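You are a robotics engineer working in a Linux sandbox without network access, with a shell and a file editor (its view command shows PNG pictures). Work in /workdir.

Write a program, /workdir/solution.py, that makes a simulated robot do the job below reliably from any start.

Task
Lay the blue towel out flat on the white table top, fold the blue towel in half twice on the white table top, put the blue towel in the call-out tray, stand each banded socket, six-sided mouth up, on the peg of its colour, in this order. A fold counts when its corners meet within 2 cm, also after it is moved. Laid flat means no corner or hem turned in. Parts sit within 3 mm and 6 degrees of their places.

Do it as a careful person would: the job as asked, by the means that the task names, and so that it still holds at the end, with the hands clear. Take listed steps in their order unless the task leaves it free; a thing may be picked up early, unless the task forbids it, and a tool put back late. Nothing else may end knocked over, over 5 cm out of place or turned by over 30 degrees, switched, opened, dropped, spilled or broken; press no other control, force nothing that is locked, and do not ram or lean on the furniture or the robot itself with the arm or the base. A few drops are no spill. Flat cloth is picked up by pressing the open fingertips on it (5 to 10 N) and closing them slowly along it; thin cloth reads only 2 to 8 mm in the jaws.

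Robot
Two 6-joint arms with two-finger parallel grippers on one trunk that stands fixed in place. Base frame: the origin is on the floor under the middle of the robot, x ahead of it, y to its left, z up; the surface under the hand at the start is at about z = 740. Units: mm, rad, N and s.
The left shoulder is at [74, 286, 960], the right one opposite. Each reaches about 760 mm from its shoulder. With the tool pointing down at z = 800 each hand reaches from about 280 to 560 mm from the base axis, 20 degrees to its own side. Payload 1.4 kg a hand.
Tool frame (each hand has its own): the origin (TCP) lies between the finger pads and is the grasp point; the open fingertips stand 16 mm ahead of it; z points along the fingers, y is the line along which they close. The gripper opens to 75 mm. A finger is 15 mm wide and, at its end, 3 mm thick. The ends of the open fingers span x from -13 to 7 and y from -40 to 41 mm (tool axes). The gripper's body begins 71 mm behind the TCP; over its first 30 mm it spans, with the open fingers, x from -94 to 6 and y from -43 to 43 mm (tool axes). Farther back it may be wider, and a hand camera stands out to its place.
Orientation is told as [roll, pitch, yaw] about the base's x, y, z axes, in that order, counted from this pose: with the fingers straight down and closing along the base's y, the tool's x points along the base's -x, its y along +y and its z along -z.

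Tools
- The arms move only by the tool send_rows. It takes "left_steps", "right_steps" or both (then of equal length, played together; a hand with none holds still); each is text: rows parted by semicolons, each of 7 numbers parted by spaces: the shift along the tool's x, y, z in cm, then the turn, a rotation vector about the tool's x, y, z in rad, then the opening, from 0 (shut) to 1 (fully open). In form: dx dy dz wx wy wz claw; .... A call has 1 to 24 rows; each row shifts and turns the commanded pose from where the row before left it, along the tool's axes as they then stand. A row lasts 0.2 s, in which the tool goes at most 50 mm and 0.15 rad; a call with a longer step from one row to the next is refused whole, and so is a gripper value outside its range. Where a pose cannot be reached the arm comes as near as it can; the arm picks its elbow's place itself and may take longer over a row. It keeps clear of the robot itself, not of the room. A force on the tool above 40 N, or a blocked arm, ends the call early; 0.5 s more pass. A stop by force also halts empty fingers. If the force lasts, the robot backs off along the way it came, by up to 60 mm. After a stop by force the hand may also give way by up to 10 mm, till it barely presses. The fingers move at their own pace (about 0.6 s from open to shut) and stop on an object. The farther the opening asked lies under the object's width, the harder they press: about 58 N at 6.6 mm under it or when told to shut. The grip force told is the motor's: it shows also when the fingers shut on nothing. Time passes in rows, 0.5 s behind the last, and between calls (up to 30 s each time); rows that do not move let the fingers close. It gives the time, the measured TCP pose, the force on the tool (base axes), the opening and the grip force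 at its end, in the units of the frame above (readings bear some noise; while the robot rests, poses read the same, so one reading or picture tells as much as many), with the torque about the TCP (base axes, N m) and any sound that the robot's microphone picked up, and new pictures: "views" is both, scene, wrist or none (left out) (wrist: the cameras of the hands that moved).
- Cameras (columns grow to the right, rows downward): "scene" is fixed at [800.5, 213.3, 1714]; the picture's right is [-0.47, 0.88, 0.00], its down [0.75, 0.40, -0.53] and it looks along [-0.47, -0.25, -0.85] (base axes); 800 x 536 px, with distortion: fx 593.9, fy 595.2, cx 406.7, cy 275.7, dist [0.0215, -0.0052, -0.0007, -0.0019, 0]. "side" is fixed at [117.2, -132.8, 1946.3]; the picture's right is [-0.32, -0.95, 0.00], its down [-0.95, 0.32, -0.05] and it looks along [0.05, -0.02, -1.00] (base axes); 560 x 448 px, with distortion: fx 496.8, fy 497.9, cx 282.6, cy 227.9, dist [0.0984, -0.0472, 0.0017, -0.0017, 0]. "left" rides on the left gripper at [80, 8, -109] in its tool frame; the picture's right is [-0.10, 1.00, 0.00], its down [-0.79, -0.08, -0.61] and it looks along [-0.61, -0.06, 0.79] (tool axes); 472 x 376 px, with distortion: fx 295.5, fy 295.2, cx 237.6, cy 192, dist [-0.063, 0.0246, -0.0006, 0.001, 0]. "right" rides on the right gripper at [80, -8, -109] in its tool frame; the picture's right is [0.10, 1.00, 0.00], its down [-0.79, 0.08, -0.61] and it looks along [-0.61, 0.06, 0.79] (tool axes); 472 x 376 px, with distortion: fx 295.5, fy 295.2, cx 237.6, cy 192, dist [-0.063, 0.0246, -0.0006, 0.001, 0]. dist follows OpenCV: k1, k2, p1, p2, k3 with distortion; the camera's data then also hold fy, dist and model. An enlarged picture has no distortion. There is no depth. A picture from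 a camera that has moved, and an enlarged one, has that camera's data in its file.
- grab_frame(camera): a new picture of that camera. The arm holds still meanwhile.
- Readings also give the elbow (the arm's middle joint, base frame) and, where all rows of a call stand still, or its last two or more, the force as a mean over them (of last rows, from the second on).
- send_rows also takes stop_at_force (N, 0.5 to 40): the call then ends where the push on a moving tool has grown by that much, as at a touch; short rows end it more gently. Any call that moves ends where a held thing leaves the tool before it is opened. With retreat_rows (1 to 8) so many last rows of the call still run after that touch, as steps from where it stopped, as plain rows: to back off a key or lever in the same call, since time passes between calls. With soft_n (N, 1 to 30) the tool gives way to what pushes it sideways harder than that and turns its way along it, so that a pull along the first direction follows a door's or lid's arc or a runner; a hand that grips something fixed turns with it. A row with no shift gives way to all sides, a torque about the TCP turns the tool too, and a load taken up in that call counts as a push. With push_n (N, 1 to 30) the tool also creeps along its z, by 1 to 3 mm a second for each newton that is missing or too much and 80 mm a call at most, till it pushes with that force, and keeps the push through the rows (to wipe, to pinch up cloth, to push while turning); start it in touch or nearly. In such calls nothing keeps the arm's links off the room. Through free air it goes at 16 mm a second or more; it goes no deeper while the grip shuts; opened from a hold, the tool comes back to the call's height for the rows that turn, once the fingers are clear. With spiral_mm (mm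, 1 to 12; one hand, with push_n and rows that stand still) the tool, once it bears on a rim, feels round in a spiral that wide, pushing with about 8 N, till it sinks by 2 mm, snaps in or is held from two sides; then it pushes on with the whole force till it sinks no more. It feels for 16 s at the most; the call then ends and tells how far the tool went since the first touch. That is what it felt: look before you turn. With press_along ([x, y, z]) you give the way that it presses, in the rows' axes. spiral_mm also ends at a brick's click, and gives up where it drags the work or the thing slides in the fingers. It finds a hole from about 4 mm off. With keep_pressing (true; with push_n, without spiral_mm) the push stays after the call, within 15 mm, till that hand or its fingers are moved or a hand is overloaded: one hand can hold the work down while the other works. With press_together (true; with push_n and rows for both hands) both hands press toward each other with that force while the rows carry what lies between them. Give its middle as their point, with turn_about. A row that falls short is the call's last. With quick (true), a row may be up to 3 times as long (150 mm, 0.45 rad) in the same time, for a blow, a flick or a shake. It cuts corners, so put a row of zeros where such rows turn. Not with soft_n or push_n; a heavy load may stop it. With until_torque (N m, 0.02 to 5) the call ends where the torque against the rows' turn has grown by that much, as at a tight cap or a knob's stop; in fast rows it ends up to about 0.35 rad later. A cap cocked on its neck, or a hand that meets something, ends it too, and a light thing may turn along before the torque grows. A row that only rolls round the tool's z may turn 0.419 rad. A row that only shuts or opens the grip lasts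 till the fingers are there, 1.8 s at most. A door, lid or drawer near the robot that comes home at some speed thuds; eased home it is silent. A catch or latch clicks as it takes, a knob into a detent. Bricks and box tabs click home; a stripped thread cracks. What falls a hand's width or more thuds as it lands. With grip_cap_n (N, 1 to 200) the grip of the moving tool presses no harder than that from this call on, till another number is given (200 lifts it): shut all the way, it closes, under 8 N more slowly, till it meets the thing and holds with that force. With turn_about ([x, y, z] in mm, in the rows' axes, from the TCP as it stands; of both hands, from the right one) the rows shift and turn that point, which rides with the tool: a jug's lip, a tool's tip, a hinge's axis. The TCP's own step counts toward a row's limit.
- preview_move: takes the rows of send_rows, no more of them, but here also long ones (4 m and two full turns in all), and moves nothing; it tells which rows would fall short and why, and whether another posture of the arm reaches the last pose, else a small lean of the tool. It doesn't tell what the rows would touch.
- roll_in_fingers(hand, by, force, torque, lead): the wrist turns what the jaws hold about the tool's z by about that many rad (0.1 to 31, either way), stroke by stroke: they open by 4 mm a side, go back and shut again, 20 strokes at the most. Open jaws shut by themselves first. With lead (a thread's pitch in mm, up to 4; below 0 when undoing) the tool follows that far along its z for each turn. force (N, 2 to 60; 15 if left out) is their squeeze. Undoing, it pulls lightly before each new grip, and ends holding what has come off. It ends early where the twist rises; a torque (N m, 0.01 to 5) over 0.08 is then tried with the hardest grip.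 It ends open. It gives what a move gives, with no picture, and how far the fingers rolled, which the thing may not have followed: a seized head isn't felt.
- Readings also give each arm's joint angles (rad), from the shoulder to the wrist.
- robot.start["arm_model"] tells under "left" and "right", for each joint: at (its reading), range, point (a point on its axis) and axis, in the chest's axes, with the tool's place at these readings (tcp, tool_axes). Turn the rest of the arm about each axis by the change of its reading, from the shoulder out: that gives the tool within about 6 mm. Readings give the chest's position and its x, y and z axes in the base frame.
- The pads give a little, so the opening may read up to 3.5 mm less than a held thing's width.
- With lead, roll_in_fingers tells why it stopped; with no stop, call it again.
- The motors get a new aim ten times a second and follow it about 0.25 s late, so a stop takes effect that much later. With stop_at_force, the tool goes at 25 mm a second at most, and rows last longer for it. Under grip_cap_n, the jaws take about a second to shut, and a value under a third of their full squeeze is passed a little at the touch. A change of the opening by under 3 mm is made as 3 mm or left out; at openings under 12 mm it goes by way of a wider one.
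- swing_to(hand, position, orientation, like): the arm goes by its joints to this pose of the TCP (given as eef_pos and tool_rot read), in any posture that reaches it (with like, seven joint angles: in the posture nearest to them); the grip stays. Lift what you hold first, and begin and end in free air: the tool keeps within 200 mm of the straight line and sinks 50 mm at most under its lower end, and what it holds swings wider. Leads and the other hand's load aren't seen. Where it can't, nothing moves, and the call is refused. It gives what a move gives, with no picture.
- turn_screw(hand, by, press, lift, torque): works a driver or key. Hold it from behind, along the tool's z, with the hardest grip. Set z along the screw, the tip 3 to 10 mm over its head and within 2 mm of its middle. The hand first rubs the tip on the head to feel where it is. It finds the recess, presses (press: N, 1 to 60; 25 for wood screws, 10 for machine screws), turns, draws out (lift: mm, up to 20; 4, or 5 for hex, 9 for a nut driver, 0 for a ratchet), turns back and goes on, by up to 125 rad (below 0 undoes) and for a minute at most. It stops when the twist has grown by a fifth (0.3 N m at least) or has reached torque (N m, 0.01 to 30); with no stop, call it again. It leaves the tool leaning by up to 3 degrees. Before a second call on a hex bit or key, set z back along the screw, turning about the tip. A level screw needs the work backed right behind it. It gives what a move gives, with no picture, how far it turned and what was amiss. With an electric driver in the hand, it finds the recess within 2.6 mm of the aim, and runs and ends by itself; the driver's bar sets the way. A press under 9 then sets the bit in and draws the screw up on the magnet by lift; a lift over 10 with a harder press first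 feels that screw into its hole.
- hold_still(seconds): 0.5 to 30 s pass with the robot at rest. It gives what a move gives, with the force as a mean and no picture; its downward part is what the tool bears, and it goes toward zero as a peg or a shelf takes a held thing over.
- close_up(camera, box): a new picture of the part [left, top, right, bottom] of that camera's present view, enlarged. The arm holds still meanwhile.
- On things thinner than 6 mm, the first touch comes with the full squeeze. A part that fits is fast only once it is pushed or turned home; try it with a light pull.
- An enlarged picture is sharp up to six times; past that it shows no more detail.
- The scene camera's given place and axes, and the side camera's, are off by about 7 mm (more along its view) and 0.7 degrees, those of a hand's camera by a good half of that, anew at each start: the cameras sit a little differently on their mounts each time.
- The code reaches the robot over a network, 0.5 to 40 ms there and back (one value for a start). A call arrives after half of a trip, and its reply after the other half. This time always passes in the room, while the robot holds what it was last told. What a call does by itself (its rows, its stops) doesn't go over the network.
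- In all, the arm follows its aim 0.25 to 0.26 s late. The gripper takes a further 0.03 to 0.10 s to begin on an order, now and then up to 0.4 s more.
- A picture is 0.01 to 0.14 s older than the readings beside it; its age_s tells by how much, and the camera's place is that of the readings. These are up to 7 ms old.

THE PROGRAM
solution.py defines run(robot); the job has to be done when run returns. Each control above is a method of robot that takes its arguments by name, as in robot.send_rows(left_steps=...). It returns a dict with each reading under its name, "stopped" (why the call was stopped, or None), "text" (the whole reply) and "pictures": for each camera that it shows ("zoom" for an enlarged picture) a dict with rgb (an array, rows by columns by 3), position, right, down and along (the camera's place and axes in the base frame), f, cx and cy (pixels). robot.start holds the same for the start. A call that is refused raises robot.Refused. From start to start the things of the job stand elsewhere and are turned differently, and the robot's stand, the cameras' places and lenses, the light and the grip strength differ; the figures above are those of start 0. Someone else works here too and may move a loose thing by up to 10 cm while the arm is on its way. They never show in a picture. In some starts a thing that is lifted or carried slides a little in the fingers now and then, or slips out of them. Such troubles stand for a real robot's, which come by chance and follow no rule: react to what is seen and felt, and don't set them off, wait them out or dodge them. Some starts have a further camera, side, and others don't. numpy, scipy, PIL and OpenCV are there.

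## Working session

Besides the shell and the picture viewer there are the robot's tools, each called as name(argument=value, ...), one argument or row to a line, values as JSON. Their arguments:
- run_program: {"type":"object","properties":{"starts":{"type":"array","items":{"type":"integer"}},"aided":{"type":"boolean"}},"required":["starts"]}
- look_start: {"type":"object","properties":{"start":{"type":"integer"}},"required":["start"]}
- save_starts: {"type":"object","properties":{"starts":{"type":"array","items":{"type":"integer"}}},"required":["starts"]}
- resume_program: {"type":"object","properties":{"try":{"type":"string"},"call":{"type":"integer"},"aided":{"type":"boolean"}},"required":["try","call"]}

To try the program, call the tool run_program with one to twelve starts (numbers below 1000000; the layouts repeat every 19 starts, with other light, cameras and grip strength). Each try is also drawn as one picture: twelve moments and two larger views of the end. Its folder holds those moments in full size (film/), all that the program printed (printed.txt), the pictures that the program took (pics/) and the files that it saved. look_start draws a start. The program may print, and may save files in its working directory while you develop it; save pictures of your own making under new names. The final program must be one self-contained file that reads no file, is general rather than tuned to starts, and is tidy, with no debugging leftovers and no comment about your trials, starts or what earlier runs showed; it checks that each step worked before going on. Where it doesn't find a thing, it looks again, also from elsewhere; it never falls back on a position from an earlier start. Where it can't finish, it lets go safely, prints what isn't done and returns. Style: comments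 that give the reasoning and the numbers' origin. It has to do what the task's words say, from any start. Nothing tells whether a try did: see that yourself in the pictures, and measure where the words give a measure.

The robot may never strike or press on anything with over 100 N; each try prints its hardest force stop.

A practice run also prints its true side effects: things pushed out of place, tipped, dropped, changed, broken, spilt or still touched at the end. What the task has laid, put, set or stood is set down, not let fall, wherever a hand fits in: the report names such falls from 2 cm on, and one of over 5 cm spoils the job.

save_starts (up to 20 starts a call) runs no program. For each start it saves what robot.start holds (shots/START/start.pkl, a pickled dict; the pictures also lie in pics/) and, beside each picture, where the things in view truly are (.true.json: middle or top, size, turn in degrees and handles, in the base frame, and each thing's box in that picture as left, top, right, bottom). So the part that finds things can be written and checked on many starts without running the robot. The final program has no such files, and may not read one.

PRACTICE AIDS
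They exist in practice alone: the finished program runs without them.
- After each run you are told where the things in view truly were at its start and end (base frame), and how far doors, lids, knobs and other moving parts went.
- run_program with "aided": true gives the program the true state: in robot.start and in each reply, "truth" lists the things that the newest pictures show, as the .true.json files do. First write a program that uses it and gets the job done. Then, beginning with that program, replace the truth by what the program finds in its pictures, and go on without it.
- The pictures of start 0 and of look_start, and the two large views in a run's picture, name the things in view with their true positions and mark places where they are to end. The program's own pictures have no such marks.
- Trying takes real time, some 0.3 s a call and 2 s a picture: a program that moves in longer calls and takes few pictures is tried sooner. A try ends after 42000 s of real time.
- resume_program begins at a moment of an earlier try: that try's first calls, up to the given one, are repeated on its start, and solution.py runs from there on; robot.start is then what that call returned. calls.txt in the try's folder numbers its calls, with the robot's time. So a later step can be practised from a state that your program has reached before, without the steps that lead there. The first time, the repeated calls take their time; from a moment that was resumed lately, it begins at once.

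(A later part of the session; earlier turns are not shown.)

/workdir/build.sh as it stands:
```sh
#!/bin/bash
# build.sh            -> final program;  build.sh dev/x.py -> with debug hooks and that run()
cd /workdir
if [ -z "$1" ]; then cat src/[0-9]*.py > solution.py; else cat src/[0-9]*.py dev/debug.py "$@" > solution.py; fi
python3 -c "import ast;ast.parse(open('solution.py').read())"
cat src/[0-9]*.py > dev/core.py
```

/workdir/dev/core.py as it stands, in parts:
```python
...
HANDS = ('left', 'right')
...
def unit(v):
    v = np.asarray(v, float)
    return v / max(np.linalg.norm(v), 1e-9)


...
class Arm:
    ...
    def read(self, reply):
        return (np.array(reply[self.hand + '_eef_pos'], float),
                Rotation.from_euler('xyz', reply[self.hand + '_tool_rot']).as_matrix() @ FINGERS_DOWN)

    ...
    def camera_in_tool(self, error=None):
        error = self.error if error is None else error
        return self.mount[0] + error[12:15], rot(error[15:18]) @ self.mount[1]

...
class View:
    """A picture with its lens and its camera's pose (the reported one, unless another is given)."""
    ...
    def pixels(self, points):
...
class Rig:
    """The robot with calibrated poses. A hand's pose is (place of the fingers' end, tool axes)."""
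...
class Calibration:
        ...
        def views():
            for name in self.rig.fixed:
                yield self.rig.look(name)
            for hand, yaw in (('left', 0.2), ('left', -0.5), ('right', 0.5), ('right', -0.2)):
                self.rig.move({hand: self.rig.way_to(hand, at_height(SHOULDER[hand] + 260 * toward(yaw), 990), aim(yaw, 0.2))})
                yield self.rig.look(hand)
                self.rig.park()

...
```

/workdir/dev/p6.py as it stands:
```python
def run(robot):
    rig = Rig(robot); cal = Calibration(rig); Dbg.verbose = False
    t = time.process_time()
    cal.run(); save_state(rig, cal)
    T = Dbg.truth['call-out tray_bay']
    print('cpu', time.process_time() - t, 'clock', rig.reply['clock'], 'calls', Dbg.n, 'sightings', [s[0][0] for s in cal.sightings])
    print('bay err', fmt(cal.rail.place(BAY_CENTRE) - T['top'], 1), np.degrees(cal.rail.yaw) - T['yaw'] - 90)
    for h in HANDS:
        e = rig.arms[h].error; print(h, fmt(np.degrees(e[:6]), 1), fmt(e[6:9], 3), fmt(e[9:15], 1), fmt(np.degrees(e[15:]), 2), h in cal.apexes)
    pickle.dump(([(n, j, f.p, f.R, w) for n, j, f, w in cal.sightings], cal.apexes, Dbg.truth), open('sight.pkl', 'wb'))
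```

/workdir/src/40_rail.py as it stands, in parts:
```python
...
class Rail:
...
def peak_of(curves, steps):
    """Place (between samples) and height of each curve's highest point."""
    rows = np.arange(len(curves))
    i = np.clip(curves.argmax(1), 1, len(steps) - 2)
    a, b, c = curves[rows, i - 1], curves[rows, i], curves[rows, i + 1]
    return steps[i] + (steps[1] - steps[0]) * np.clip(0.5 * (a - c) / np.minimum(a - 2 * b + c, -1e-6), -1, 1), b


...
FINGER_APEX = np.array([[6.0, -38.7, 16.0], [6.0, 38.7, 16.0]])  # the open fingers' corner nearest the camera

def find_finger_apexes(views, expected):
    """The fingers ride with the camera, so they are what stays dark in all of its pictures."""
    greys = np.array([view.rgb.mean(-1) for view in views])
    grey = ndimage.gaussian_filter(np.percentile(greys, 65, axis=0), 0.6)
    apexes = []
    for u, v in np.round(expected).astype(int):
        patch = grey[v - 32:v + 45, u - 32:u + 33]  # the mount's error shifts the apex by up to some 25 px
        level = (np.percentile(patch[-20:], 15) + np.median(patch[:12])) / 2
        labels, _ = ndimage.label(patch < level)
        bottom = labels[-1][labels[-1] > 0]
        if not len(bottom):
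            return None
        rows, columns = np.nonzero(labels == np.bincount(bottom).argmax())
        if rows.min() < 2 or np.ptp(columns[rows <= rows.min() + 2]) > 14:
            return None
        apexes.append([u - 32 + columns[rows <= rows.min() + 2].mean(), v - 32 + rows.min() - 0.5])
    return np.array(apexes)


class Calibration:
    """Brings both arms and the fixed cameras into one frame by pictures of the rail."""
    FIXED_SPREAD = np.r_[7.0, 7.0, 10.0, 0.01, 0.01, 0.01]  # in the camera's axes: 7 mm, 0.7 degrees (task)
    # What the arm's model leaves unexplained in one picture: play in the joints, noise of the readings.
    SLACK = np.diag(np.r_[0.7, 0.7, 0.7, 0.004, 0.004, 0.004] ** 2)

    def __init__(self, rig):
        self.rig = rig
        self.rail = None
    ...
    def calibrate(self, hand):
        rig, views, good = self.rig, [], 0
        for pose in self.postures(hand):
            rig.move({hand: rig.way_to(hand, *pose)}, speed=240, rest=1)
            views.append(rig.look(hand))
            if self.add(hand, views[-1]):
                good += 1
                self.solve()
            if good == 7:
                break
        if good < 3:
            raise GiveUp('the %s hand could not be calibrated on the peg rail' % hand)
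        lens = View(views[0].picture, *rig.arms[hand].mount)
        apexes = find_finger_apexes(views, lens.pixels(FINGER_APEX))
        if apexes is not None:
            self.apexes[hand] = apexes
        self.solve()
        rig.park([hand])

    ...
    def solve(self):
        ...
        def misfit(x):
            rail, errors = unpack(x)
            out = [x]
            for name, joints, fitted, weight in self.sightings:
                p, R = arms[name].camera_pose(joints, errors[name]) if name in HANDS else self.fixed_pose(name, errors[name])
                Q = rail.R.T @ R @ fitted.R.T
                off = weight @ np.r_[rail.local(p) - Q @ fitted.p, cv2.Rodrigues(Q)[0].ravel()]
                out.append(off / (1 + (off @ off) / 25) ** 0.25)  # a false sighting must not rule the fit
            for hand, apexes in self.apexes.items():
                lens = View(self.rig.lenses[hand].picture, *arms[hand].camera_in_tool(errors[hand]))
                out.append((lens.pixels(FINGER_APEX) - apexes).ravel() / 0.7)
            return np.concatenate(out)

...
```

run_program(
  starts=[1,2,3,5,8,12],
  aided=true,
)

```text
start 1: the program ran to its end; ended at 58 s after 32 calls; force stops 0; side effects: none; picture: runs/008_start1/film.png
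truly, at the start (base frame, mm): blue towel middle [369.0, -295.0, 761.0], its own corners [[455.0, -197.0, 748.0], [378.0, -284.0, 741.0], [327.0, -428.0, 742.0], [255.0, -271.0, 741.0]], 22% lying open; white table top top [500.0, -470.0, 740.0], turned 90.0 degrees; call-out tray top [479.0, 80.0, 744.0], turned -90.0 degrees; red banded socket middle [251.0, 128.0, 755.0], turned 60.0 degrees; blue banded socket middle [233.0, -102.0, 755.0], turned -81.0 degrees; green banded socket middle [263.0, 217.0, 755.0], turned -73.0 degrees; yellow banded socket middle [205.0, 182.0, 755.0], turned 134.0 degrees; purple banded socket middle [267.0, 45.0, 755.0], turned -121.0 degrees; orange banded socket middle [230.0, -203.0, 755.0], turned -12.0 degrees; white banded socket middle [200.0, 98.0, 755.0], turned -6.0 degrees; black banded socket middle [190.0, -6.0, 755.0], turned -87.0 degrees; pink banded socket middle [207.0, 271.0, 755.0], turned -130.0 degrees; call-out tray middle [445.0, 80.0, 754.0], turned -90.0 degrees
truly, at the end (base frame, mm): blue towel middle [369.0, -295.0, 761.0], its own corners [[455.0, -197.0, 748.0], [378.0, -284.0, 741.0], [327.0, -428.0, 742.0], [255.0, -271.0, 741.0]], 22% lying open; white table top top [500.0, -470.0, 740.0], turned 90.0 degrees; call-out tray top [479.0, 80.0, 744.0], turned -90.0 degrees; red banded socket middle [251.0, 128.0, 755.0], turned 60.0 degrees; blue banded socket middle [233.0, -102.0, 755.0], turned -81.0 degrees; green banded socket middle [263.0, 217.0, 755.0], turned -73.0 degrees; yellow banded socket middle [205.0, 182.0, 755.0], turned 134.0 degrees; purple banded socket middle [267.0, 45.0, 755.0], turned -121.0 degrees; orange banded socket middle [230.0, -203.0, 755.0], turned -12.0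 degrees; white banded socket middle [200.0, 98.0, 755.0], turned -6.0 degrees; black banded socket middle [190.0, -6.0, 755.0], turned -87.0 degrees; pink banded socket middle [207.0, 271.0, 755.0], turned -130.0 degrees; rocker arm middle [254.0, 555.0, 745.0], turned -90.0 degrees; guide plate middle [276.0, 425.0, 748.0], turned -90.0 degrees; cork gasket middle [432.0, 515.0, 749.0], turned -90.0 degrees
cpu 14.712544453000001 clock 58.4 calls 32 sightings ['s', 's', 'l', 'l', 'l', 'l', 'l', 'l', 'r', 'r', 'r', 'r', 'r', 'r', 'r']
bay err [4.8,-8.9,0.0] -0.8839887224703062
left [-1.7,-0.2,-0.1,-3.4,0.9,0.9] [0.021,0.022,0.025] [-2.8,-0.8,0.0,-0.2,3.7,1.6] [-0.46,0.08,-0.19] True
right [-1.0,0.9,-0.2,1.7,-3.0,0.1] [0.014,0.02,0.017] [2.7,1.2,-1.3,0.3,3.3,-2.6] [-0.5,-0.12,0.33] True

start 2: the program ran to its end; ended at 49 s after 29 calls; force stops 0; side effects: none; picture: runs/008_start2/film.png
truly, at the start (base frame, mm): blue towel middle [380.0, 92.0, 767.0], its own corners [[462.0, 195.0, 753.0], [400.0, 82.0, 741.0], [299.0, -4.0, 742.0], [324.0, 102.0, 741.0]], 16% lying open; white table top top [500.0, -170.0, 740.0], turned 90.0 degrees; call-out tray top [479.0, 380.0, 744.0], turned -90.0 degrees; red banded socket middle [196.0, 151.0, 755.0], turned 7.0 degrees; blue banded socket middle [246.0, 448.0, 755.0], turned 126.0 degrees; green banded socket middle [198.0, 424.0, 755.0], turned -66.0 degrees; yellow banded socket middle [247.0, 384.0, 755.0], turned -179.0 degrees; purple banded socket middle [266.0, 524.0, 755.0], turned -11.0 degrees; orange banded socket middle [204.0, 477.0, 755.0], turned -163.0 degrees; white banded socket middle [264.0, 282.0, 755.0], turned -129.0 degrees; black banded socket middle [192.0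, 309.0, 755.0], turned 75.0 degrees; pink banded socket middle [246.0, 113.0, 755.0], turned -145.0 degrees; call-out tray middle [445.0, 380.0, 754.0], turned -90.0 degrees
truly, at the end (base frame, mm): blue towel middle [380.0, 92.0, 767.0], its own corners [[462.0, 195.0, 753.0], [400.0, 82.0, 741.0], [299.0, -4.0, 742.0], [324.0, 102.0, 741.0]], 16% lying open; white table top top [500.0, -170.0, 740.0], turned 90.0 degrees; call-out tray top [479.0, 380.0, 744.0], turned -90.0 degrees; red banded socket middle [196.0, 151.0, 755.0], turned 7.0 degrees; blue banded socket middle [246.0, 448.0, 755.0], turned 126.0 degrees; green banded socket middle [198.0, 424.0, 755.0], turned -66.0 degrees; yellow banded socket middle [247.0, 384.0, 755.0], turned -179.0 degrees; purple banded socket middle [266.0, 524.0, 755.0], turned -11.0 degrees; orange banded socket middle [204.0, 477.0, 755.0], turned -163.0 degrees; white banded socket middle [264.0, 282.0, 755.0], turned -129.0 degrees; black banded socket middle [192.0, 309.0, 755.0], turned 75.0 degrees; pink banded socket middle [246.0, 113.0, 755.0], turned -145.0 degrees; guide plate middle [276.0, 725.0, 748.0], turned -90.0 degrees; folded orange t-shirt middle [371.0, -739.0, 769.0], turned -89.0 degrees; rocker arm middle [254.0, 803.0, 745.0], turned -90.0 degrees; folded orange t-shirt middle [388.0, -734.0, 749.0], turned -91.0 degrees
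cpu 11.570631256 clock 48.6 calls 29 sightings ['s', 's', 'l', 'l', 'l', 'l', 'l', 'r', 'r', 'r', 'r', 'r', 'r']
bay err [1.4,3.2,0.0] -0.19737727933122073
left [-0.0,-0.4,0.2,-0.8,1.7,-2.0] [0.018,0.027,0.025] [0.0,0.3,-0.5,-9.6,-0.5,1.2] [-0.03,-0.23,0.23] True
right [-0.5,0.8,-0.4,0.4,0.4,-1.5] [0.01,0.032,0.034] [0.0,-0.1,0.4,-6.7,1.5,6.7] [0.39,0.25,0.01] True

start 3: the program ran to its end; ended at 58 s after 34 calls; force stops 0; side effects: none; picture: runs/008_start3/film.png
truly, at the start (base frame, mm): blue towel middle [349.0, -270.0, 767.0], its own corners [[464.0, -217.0, 744.0], [346.0, -264.0, 741.0], [215.0, -301.0, 746.0], [365.0, -208.0, 744.0]], 19% lying open; white table top top [304.0, -474.0, 740.0], turned 45.0 degrees; call-out tray top [678.0, -70.0, 744.0], turned -135.0 degrees; red banded socket middle [345.0, 3.0, 755.0], turned -80.0 degrees; blue banded socket middle [443.0, -1.0, 755.0], turned 161.0 degrees; green banded socket middle [470.0, 32.0, 755.0], turned 156.0 degrees; yellow banded socket middle [523.0, 68.0, 755.0], turned 75.0 degrees; purple banded socket middle [385.0, 51.0, 755.0], turned 124.0 degrees; orange banded socket middle [580.0, 205.0, 755.0], turned -145.0 degrees; white banded socket middle [621.0, 240.0, 755.0], turned -111.0 degrees; black banded socket middle [549.0, 114.0, 755.0], turned -153.0 degrees; pink banded socket middle [533.0, 174.0, 755.0], turned -161.0 degrees
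truly, at the end (base frame, mm): blue towel middle [349.0, -270.0, 767.0], its own corners [[464.0, -217.0, 744.0], [346.0, -264.0, 741.0], [215.0, -301.0, 746.0], [365.0, -208.0, 744.0]], 19% lying open; white table top top [304.0, -474.0, 740.0], turned 45.0 degrees; call-out tray top [678.0, -70.0, 744.0], turned -135.0 degrees; red banded socket middle [345.0, 3.0, 755.0], turned -80.0 degrees; blue banded socket middle [443.0, -1.0, 755.0], turned 161.0 degrees; green banded socket middle [470.0, 32.0, 755.0], turned 156.0 degrees; yellow banded socket middle [523.0, 68.0, 755.0], turned 75.0 degrees; purple banded socket middle [385.0, 51.0, 755.0], turned 124.0 degrees; orange banded socket middle [580.0, 205.0, 755.0], turned -145.0 degrees; white banded socket middle [621.0, 240.0, 755.0], turned -111.0 degrees; black banded socket middle [549.0, 114.0, 755.0], turned -153.0 degrees; pink banded socket middle [533.0, 174.0, 755.0], turned -161.0 degrees
cpu 15.709347147999999 clock 57.6 calls 34 sightings ['s', 's', 'l', 'l', 'l', 'l', 'l', 'l', 'l', 'r', 'r', 'r', 'r', 'r', 'r', 'r']
bay err [-5.4,5.0,0.0] 0.23883056613334475
left [-0.3,1.5,-0.8,3.3,3.1,3.6] [-0.019,-0.003,0.01] [0.8,-0.4,-2.4,2.7,1.2,2.9] [0.05,0.58,-0.16] True
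right [-0.5,0.4,-0.3,1.4,2.7,-3.2] [0.007,0.016,0.02] [-0.6,0.2,-0.7,-4.3,-0.0,-2.9] [-0.05,0.2,-0.11] True

start 5: the program ran to its end; ended at 59 s after 34 calls; force stops 0; side effects: none; picture: runs/008_start5/film.png
truly, at the start (base frame, mm): blue towel middle [336.0, -342.0, 767.0], its own corners [[467.0, -307.0, 747.0], [353.0, -331.0, 741.0], [210.0, -360.0, 741.0], [279.0, -274.0, 741.0]], 17% lying open; white table top top [304.0, -545.0, 740.0], turned 45.0 degrees; call-out tray top [678.0, -141.0, 744.0], turned -135.0 degrees; red banded socket middle [553.0, 61.0, 755.0], turned -154.0 degrees; blue banded socket middle [471.0, -11.0, 755.0], turned -113.0 degrees; green banded socket middle [590.0, 155.0, 755.0], turned 116.0 degrees; yellow banded socket middle [518.0, 34.0, 755.0], turned -24.0 degrees; purple banded socket middle [450.0, 35.0, 755.0], turned 6.0 degrees; orange banded socket middle [547.0, 113.0, 755.0], turned 176.0 degrees; white banded socket middle [410.0, -40.0, 755.0], turned 108.0 degrees; black banded socket middle [384.0, -80.0, 755.0], turned -65.0 degrees; pink banded socket middle [602.0, 74.0, 755.0], turned -143.0 degrees; call-out tray middle [654.0, -117.0, 754.0], turned -135.0 degrees
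truly, at the end (base frame, mm): blue towel middle [336.0, -342.0, 767.0], its own corners [[467.0, -307.0, 747.0], [353.0, -331.0, 741.0], [210.0, -360.0, 741.0], [279.0, -274.0, 741.0]], 17% lying open; white table top top [304.0, -545.0, 740.0], turned 45.0 degrees; call-out tray top [678.0, -141.0, 744.0], turned -135.0 degrees; red banded socket middle [553.0, 61.0, 755.0], turned -154.0 degrees; blue banded socket middle [471.0, -11.0, 755.0], turned -113.0 degrees; green banded socket middle [590.0, 155.0, 755.0], turned 116.0 degrees; yellow banded socket middle [518.0, 34.0, 755.0], turned -24.0 degrees; purple banded socket middle [450.0, 35.0, 755.0], turned 6.0 degrees; orange banded socket middle [547.0, 113.0, 755.0], turned 176.0 degrees; white banded socket middle [410.0, -40.0, 755.0], turned 108.0 degrees; black banded socket middle [384.0, -80.0, 755.0], turned -65.0 degrees; pink banded socket middle [602.0, 74.0, 755.0], turned -143.0 degrees
cpu 18.411823873 clock 59.0 calls 34 sightings ['s', 's', 'l', 'l', 'l', 'l', 'l', 'l', 'l', 'r', 'r', 'r', 'r', 'r', 'r', 'r']
bay err [-2.6,-8.3,0.0] -0.32258401240648027
left [-1.8,0.3,-0.3,0.5,3.4,2.6] [-0.001,0.024,0.023] [-1.5,-2.8,-0.3,-0.4,6.0,7.6] [0.7,0.58,-1.79] True
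right [-0.7,0.1,0.0,0.3,-0.7,-2.3] [0.027,0.009,0.015] [1.8,3.6,1.2,3.4,3.5,-1.8] [-0.84,-1.03,3.03] True

start 8: the program ran to its end; ended at 56 s after 30 calls; force stops 0; side effects: none; picture: runs/008_start8/film.png
truly, at the start (base frame, mm): blue towel middle [369.0, -294.0, 766.0], its own corners [[452.0, -183.0, 750.0], [400.0, -260.0, 741.0], [307.0, -410.0, 743.0], [291.0, -250.0, 741.0]], 21% lying open; white table top top [500.0, -470.0, 740.0], turned 90.0 degrees; call-out tray top [479.0, 80.0, 744.0], turned -90.0 degrees; red banded socket middle [274.0, -65.0, 755.0], turned -108.0 degrees; blue banded socket middle [248.0, -102.0, 755.0], turned -54.0 degrees; green banded socket middle [271.0, 199.0, 755.0], turned -170.0 degrees; yellow banded socket middle [279.0, 133.0, 755.0], turned -177.0 degrees; purple banded socket middle [241.0, -177.0, 755.0], turned 36.0 degrees; orange banded socket middle [200.0, 219.0, 755.0], turned -30.0 degrees; white banded socket middle [224.0, -25.0, 755.0], turned 0.0 degrees; black banded socket middle [199.0, 87.0, 755.0], turned -76.0 degrees; pink banded socket middle [265.0, 81.0, 755.0], turned -36.0 degrees; call-out tray middle [445.0, 80.0, 754.0], turned -90.0 degrees
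truly, at the end (base frame, mm): blue towel middle [369.0, -294.0, 766.0], its own corners [[452.0, -183.0, 750.0], [400.0, -260.0, 741.0], [307.0, -410.0, 743.0], [291.0, -250.0, 741.0]], 21% lying open; white table top top [500.0, -470.0, 740.0], turned 90.0 degrees; call-out tray top [479.0, 80.0, 744.0], turned -90.0 degrees; red banded socket middle [274.0, -65.0, 755.0], turned -108.0 degrees; blue banded socket middle [248.0, -102.0, 755.0], turned -54.0 degrees; green banded socket middle [271.0, 199.0, 755.0], turned -170.0 degrees; yellow banded socket middle [279.0, 133.0, 755.0], turned -177.0 degrees; purple banded socket middle [241.0, -177.0, 755.0], turned 36.0 degrees; orange banded socket middle [200.0, 219.0, 755.0], turned -30.0 degrees; white banded socket middle [224.0, -25.0, 755.0], turned 0.0 degrees; black banded socket middle [199.0, 87.0, 755.0], turned -76.0 degrees; pink banded socket middle [265.0, 81.0, 755.0], turned -36.0 degrees; rocker arm middle [254.0, 555.0, 745.0], turned -90.0 degrees; spring retainer middle [225.0, 627.0, 744.0], turned -90.0 degrees; rocker arm middle [254.0, 503.0, 745.0], turned -90.0 degrees; cover nut middle [290.0, 638.0, 745.0], turned -90.0 degrees
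cpu 13.377833656 clock 55.8 calls 30 sightings ['s', 's', 'l', 'l', 'l', 'l', 'l', 'r', 'r', 'r', 'r', 'r', 'r', 'r']
bay err [4.6,6.7,0.0] 0.4086438551287017
left [2.0,0.4,-0.2,1.0,-0.7,-0.4] [0.009,0.024,0.024] [2.3,0.6,-0.5,-1.4,-4.4,1.9] [-0.03,0.08,0.07] True
right [1.2,0.0,-0.1,-3.2,-0.7,1.2] [0.018,0.017,0.02] [-2.8,-1.6,-0.0,1.1,0.9,2.6] [0.22,0.21,-0.06] True

start 12: the program ran to its end; ended at 49 s after 29 calls; force stops 0; side effects: none; picture: runs/008_start12/film.png
truly, at the start (base frame, mm): blue towel middle [446.0, -2.0, 765.0], its own corners [[441.0, 145.0, 741.0], [458.0, 29.0, 741.0], [435.0, -140.0, 743.0], [379.0, 11.0, 741.0]], 20% lying open; white table top top [500.0, -170.0, 740.0], turned 90.0 degrees; call-out tray top [479.0, 380.0, 744.0], turned -90.0 degrees; red banded socket middle [198.0, 245.0, 755.0], turned -116.0 degrees; blue banded socket middle [268.0, 368.0, 755.0], turned 98.0 degrees; green banded socket middle [260.0, 501.0, 755.0], turned -94.0 degrees; yellow banded socket middle [227.0, 341.0, 755.0], turned -7.0 degrees; purple banded socket middle [256.0, 294.0, 755.0], turned -161.0 degrees; orange banded socket middle [275.0, 412.0, 755.0], turned 100.0 degrees; white banded socket middle [226.0, 136.0, 755.0], turned -1.0 degrees; black banded socket middle [210.0, 528.0, 755.0], turned 87.0 degrees; pink banded socket middle [220.0, 445.0, 755.0], turned -68.0 degrees; call-out tray middle [445.0, 380.0, 754.0], turned -90.0 degrees
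truly, at the end (base frame, mm): blue towel middle [446.0, -2.0, 765.0], its own corners [[441.0, 145.0, 741.0], [458.0, 29.0, 741.0], [435.0, -140.0, 743.0], [379.0, 11.0, 741.0]], 20% lying open; white table top top [500.0, -170.0, 740.0], turned 90.0 degrees; call-out tray top [479.0, 380.0, 744.0], turned -90.0 degrees; red banded socket middle [198.0, 245.0, 755.0], turned -116.0 degrees; blue banded socket middle [268.0, 368.0, 755.0], turned 98.0 degrees; green banded socket middle [260.0, 501.0, 755.0], turned -94.0 degrees; yellow banded socket middle [227.0, 341.0, 755.0], turned -7.0 degrees; purple banded socket middle [256.0, 294.0, 755.0], turned -161.0 degrees; orange banded socket middle [275.0, 412.0, 755.0], turned 100.0 degrees; white banded socket middle [226.0, 136.0, 755.0], turned -1.0 degrees; black banded socket middle [210.0, 528.0, 755.0], turned 87.0 degrees; pink banded socket middle [220.0, 445.0, 755.0], turned -68.0 degrees; guide plate middle [276.0, 725.0, 748.0], turned -90.0 degrees; rocker arm middle [254.0, 803.0, 745.0], turned -90.0 degrees; folded orange t-shirt middle [371.0, -739.0, 769.0], turned -89.0 degrees; call-out tray middle [445.0, 380.0, 754.0], turned -90.0 degrees
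cpu 13.089228337 clock 48.9 calls 29 sightings ['s', 's', 'l', 'l', 'l', 'l', 'l', 'r', 'r', 'r', 'r', 'r', 'r']
bay err [-4.1,7.5,0.0] 0.4880564954073776
left [1.6,-0.0,0.2,0.9,-1.5,1.2] [0.014,0.03,0.029] [2.1,1.6,0.0,0.1,4.2,-0.7] [-0.08,0.2,-0.12] True
right [1.3,0.2,-0.0,-3.3,-1.1,-1.1] [0.015,0.034,0.032] [-2.1,-1.9,0.1,-9.0,5.4,7.4] [0.52,0.49,-0.34] True
```

```bash
cd /workdir/dev; cat > t4.py <<'EOF'
from core import *
import pickle, glob
from PIL import Image, ImageDraw
W = Image.new('RGB', (1560, 6*130)); k = 0
for j, d in enumerate(sorted(glob.glob('../runs/008_*'))):
    V = pickle.load(open(d + '/views.pkl', 'rb')); _, ap, _ = pickle.load(open(d + '/sight.pkl', 'rb'))
    for i, h in enumerate(HANDS):
        ims = [cv2.imread(d + '/v%03d_%s.png' % (v['n'], h))[..., ::-1] for v in V if v['name'] == h]
        g = np.percentile(np.array(ims).mean(-1), 65, axis=0).astype(np.uint8)
        for n, a in enumerate([Image.fromarray(g).convert('RGB'), Image.fromarray(ims[0])]):
            dr = ImageDraw.Draw(a)
            for u, v in ap[h]: dr.ellipse([u - 1, v - 1, u + 1, v + 1], fill='red')
            W.paste(a.crop((110, 115, 370, 202)).resize((390, 130)), ((2 * i + n) * 390, j * 130))
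W.save('../tmp/a.png')
EOF
python3 t4.py
```

```text
(no output)
```

View /workdir/tmp/a.png

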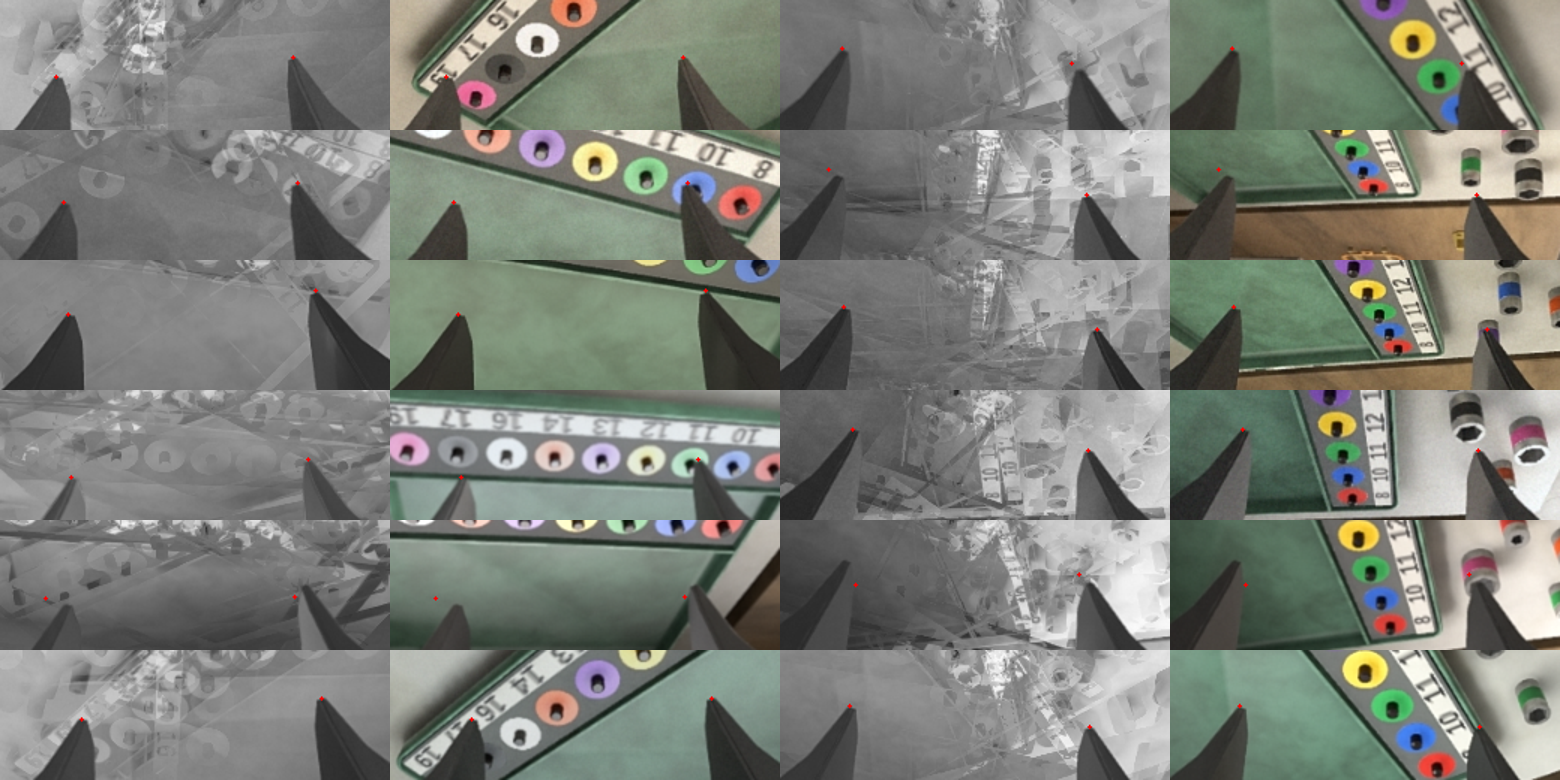

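```bash
cd /workdir/dev; cat > t5.py <<'EOF'
from core import *
import pickle
for f, h in (('../runs/003_start2/pics/001_right.png', 'right'), ('../runs/007_start2/pics/001_left.png', 'left')):
    g = cv2.imread(f).astype(float).mean(-1)
    g = cv2.resize(g, None, fx=8, fy=8, interpolation=cv2.INTER_CUBIC)
    for u0 in (150, 320):
        P = g[125*8:215*8, (u0-50)*8:(u0+50)*8]
        m = P < (np.percentile(P, 10) + np.median(P[:40])) / 2
        lab, _ = ndimage.label(m); b = lab[-1][lab[-1] > 0]; m = lab == np.bincount(b).argmax()
        r, c = np.nonzero(m); top = r.min(); uc = c[r < top + 8].mean()
        print(h, 'apex', u0 - 50 + uc / 8 - 0.44, 125 + top / 8 - .5, [(d, round((c[r == top + d * 8].min() - uc) / 8, 1), round((c[r == top + d * 8].max() - uc) / 8, 1)) for d in (1, 2, 4, 8, 12, 16, 20, 25, 30)].__repr__().replace('np.float64', ''))
EOF
python3 t5.py
```

```text
right apex 151.78596153846155 146.625 [(1, (-2.4), (3.0)), (2, (-3.2), (4.4)), (4, (-4.7), (4.6)), (8, (-8.5), (5.3)), (12, (-12.0), (5.4)), (16, (-15.5), (5.6)), (20, (-19.0), (6.0)), (25, (-23.4), (5.5)), (30, (-27.7), (5.0))]
right apex 320.54270750988144 161.5 [(1, (-3.6), (2.8)), (2, (-4.0), (3.6)), (4, (-4.7), (4.9)), (8, (-5.7), (8.0)), (12, (-7.0), (10.8)), (16, (-8.0), (13.6)), (20, (-9.0), (16.6)), (25, (-9.0), (20.1)), (30, (-9.4), (23.9))]
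left apex 155.7397619047619 151.125 [(1, (-2.6), (3.4)), (2, (-3.4), (3.8)), (4, (-4.9), (4.7)), (8, (-7.9), (5.7)), (12, (-11.1), (6.9)), (16, (-13.9), (8.1)), (20, (-17.1), (8.7)), (25, (-20.7), (8.9)), (30, (-24.4), (9.2))]
left apex 359.8179617834395 124.5 [(1, (-3.8), (3.5)), (2, (-4.0), (3.2)), (4, (-4.3), (3.0)), (8, (-5.3), (2.1)), (12, (-39.6), (1.4)), (16, (-43.5), (0.4)), (20, (-44.0), (-0.4)), (25, (-44.0), (-1.5)), (30, (-44.4), (-2.6))]
```

```bash
cd /workdir; python3 - <<'EOF'
s=open('src/40_rail.py').read()
a=s.index('def find_finger_apexes'); b=s.index('class Calibration')
s=s[:a]+'''def find_finger_apexes(views, expected):
    """The fingers ride with the camera, so their outline is the edge that all of its pictures share."""
    # Outline of the finger on the picture's left, in px from its apex; the other is its mirror image.
    outline = np.array([(-17.7, 20), (-2.5, 1), (-1, 0), (1.5, 0), (3.3, 1), (4.6, 4), (7.2, 20)])
    apexes = []
    for (u, v), mirror in zip(np.round(expected).astype(int), (1, -1)):
        kernel = np.zeros((2, 45 * 8, 45 * 8), np.float32)
        for a, b in zip(outline, outline[1:]):
            outward = unit((b - a)[::-1] * [1, -1]) * [mirror, 1]
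            for point in np.linspace(a, b, 8 * int(np.linalg.norm(b - a)), endpoint=False) * [mirror, 1]:
                column, row = np.round(8 * (point + 22.5)).astype(int)
                kernel[:, row, column] += outward * (3 if point[1] < 4 else 1)
        kernel = kernel.reshape(2, 45, 8, 45, 8).sum((2, 4))
        patches = np.log(20.0 + np.array([view.rgb[v - 56:v + 57, u - 56:u + 57].mean(-1) for view in views]))
        slopes = [np.median(ndimage.gaussian_filter(patches, (0, 0.8, 0.8), order), 0) for order in ((0, 0, 1), (0, 1, 0))]
        score = sum(cv2.matchTemplate(s.astype(np.float32), k, cv2.TM_CCORR) for s, k in zip(slopes, kernel))
        row, column = np.unravel_index(score.argmax(), score.shape)
        steps = np.arange(-34.0, 35)  # the mount's error shifts the apex by up to some 25 px
        apexes.append([u + peak_of(score[None, row], steps)[0][0], v + peak_of(score.T[None, column], steps)[0][0]])
    return np.array(apexes)


'''+s[b:]
s=s.replace('''        apexes = find_finger_apexes(views, lens.pixels(FINGER_APEX))
        if apexes is not None:
            self.apexes[hand] = apexes
''','''        self.apexes[hand] = find_finger_apexes(views, lens.pixels(FINGER_APEX))
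''')
s=s.replace('''                out.append((lens.pixels(FINGER_APEX) - apexes).ravel() / 0.7)
''','''                off = (lens.pixels(FINGER_APEX) - apexes) / 0.8
                out.append((off / (1 + (off * off).sum(1, keepdims=True) / 9) ** 0.25).ravel())
''')
open('src/40_rail.py','w').write(s)
EOF
./build.sh dev/p6.py; cd dev; cat > t4.py <<'EOF'
from core import *
import pickle, glob
from PIL import Image, ImageDraw
np.set_printoptions(suppress=True, linewidth=200)
W = Image.new('RGB', (1560, 3*130)); k = 0
class R: pass
for j, d in enumerate(sorted(glob.glob('../runs/008_*'))):
    V = pickle.load(open(d + '/views.pkl', 'rb')); S, ap, T = pickle.load(open(d + '/sight.pkl', 'rb')); st = pickle.load(open(d + '/state.pkl', 'rb'))
    r = R(); r.start = pickle.load(open('../shots/%s/start.pkl' % d.split('start')[1], 'rb')); rig = Rig(r); cal = Calibration(rig); cal.rail = Rail(*st['rail'])
    cal.sightings = [(n, q, View(rig.lenses[n].picture, p, Q), w) for n, q, p, Q, w in S]
    for i, h in enumerate(HANDS):
        vs = [View(dict(v['pic'], rgb=cv2.imread(d + '/v%03d_%s.png' % (v['n'], h))[..., ::-1])) for v in V if v['name'] == h]
        ex = View(vs[0].picture, *rig.arms[h].mount).pixels(FINGER_APEX)
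        ap[h] = find_finger_apexes(vs, ex)
        a = Image.fromarray(vs[0].rgb); dr = ImageDraw.Draw(a)
        for u, v in ap[h]: dr.ellipse([u - 1, v - 1, u + 1, v + 1], fill='red')
        W.paste(a.crop((110, 115, 370, 202)).resize((390, 130)), ((k % 4) * 390, k // 4 * 130)); k += 1
    for use in (0, 1):
        cal.apexes = ap if use else {}; cal.solve()
        for h in HANDS:
            e = rig.arms[h].error; lens = View(rig.lenses[h].picture, *rig.arms[h].camera_in_tool())
            print(d[-7:], use, h[0], e[12:15].round(1), np.degrees(e[15:]).round(2), 'apex res', (lens.pixels(FINGER_APEX) - ap[h]).round(1).ravel())
W.save('../tmp/a.png')
EOF
python3 t4.py
```

```text
_start1 0 l [0.5 3.2 0.1] [-0.52 -0.01 -0.08] apex res [ 2.3  0.2 -0.6 -1.4]
_start1 0 r [-2.2  2.7  0.7] [-0.33  0.19 -0.07] apex res [-0.8 -1.8 -0.7 -2. ]
_start1 1 l [-0.1  3.3  1.5] [-0.45  0.06 -0.28] apex res [ 0.8  0.6 -0.5 -0.5]
_start1 1 r [-1.5  2.1  1.4] [-0.38  0.12 -0.14] apex res [-0.2 -0.1  0.  -0.2]
start12 0 l [ 1.2  4.2 -2.6] [-0.05  0.1  -0.12] apex res [ 1.5 -0.8 -0.8 -1.4]
start12 0 r [-2.9  4.1 -2.6] [ 0.29 -0.17 -0.13] apex res [ 5.3 -4.6 -5.2 -4.2]
start12 1 l [ 0.6  4.1 -0.8] [-0.04  0.16 -0.21] apex res [ 0.3  0.2 -0.2 -0.2]
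start12 1 r [-5.3  4.5  4.1] [0.33 0.18 0.  ] apex res [ 1.4 -0.3 -1.7  0.3]
_start2 0 l [-7.3  0.   1.3] [ 0.05 -0.46 -0.05] apex res [-0.3  2.6 -2.9  3.6]
_start2 0 r [-4.4  0.2 -1.8] [ 0.2  -0.14 -0.02] apex res [ 8.3 -6.6 -2.9 -7. ]
_start2 1 l [-9.3 -0.9  1.3] [-0.01 -0.25 -0.01] apex res [ 0.4 -0.1 -0.8  0.6]
_start2 1 r [-6.   1.9  6. ] [0.38 0.2  0.08] apex res [ 1.7 -0.2 -1.2 -0.1]
_start3 0 l [4.6 1.  3.2] [-0.03  0.41  0.03] apex res [ 1.   2.9 -0.9  1.1]
_start3 0 r [-2.7  0.1 -3.5] [-0.07  0.01 -0.04] apex res [ 1.6  1.7 -1.5  0.6]
_start3 1 l [3.5 0.7 3. ] [ 0.03  0.51 -0.22] apex res [ 0.7  0.8 -0.6 -0.4]
_start3 1 r [-4.2  0.2 -2.7] [-0.02  0.2  -0.12] apex res [ 0.8  0.5 -0.8 -0.2]
_start5 0 l [3.2 2.1 2. ] [-0.18  0.03 -0.04] apex res [  1.8   0.  -11.3 -15.2]
_start5 0 r [-3.2  2.1  1.8] [ 0.1  -0.28 -0.04] apex res [ 1.7  2.2 -1.7  1.5]
_start5 1 l [2.9 1.5 4. ] [-0.08  0.12 -0.49] apex res [  1.1   1.5 -10.  -12.5]
_start5 1 r [-5.1  2.4  2.4] [ 0.15 -0.05 -0.07] apex res [ 0.8  0.4 -0.8  0. ]
_start8 0 l [ 0.5 -3.2  2. ] [ 0.1  -0.15  0.08] apex res [-0.8  2.8 -3.3  3.6]
_start8 0 r [1.6 1.3 0.5] [ 0.21  0.12 -0.02] apex res [ 1.3 -2.3 -1.8 -2.6]
_start8 1 l [-1.5 -4.6  1.6] [-0.05  0.08  0.06] apex res [ 0.5  0.1 -1.   0.5]
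_start8 1 r [1.4 1.2 2.7] [ 0.25  0.19 -0.03] apex res [ 0.5 -0.  -0.6 -0.1]
```

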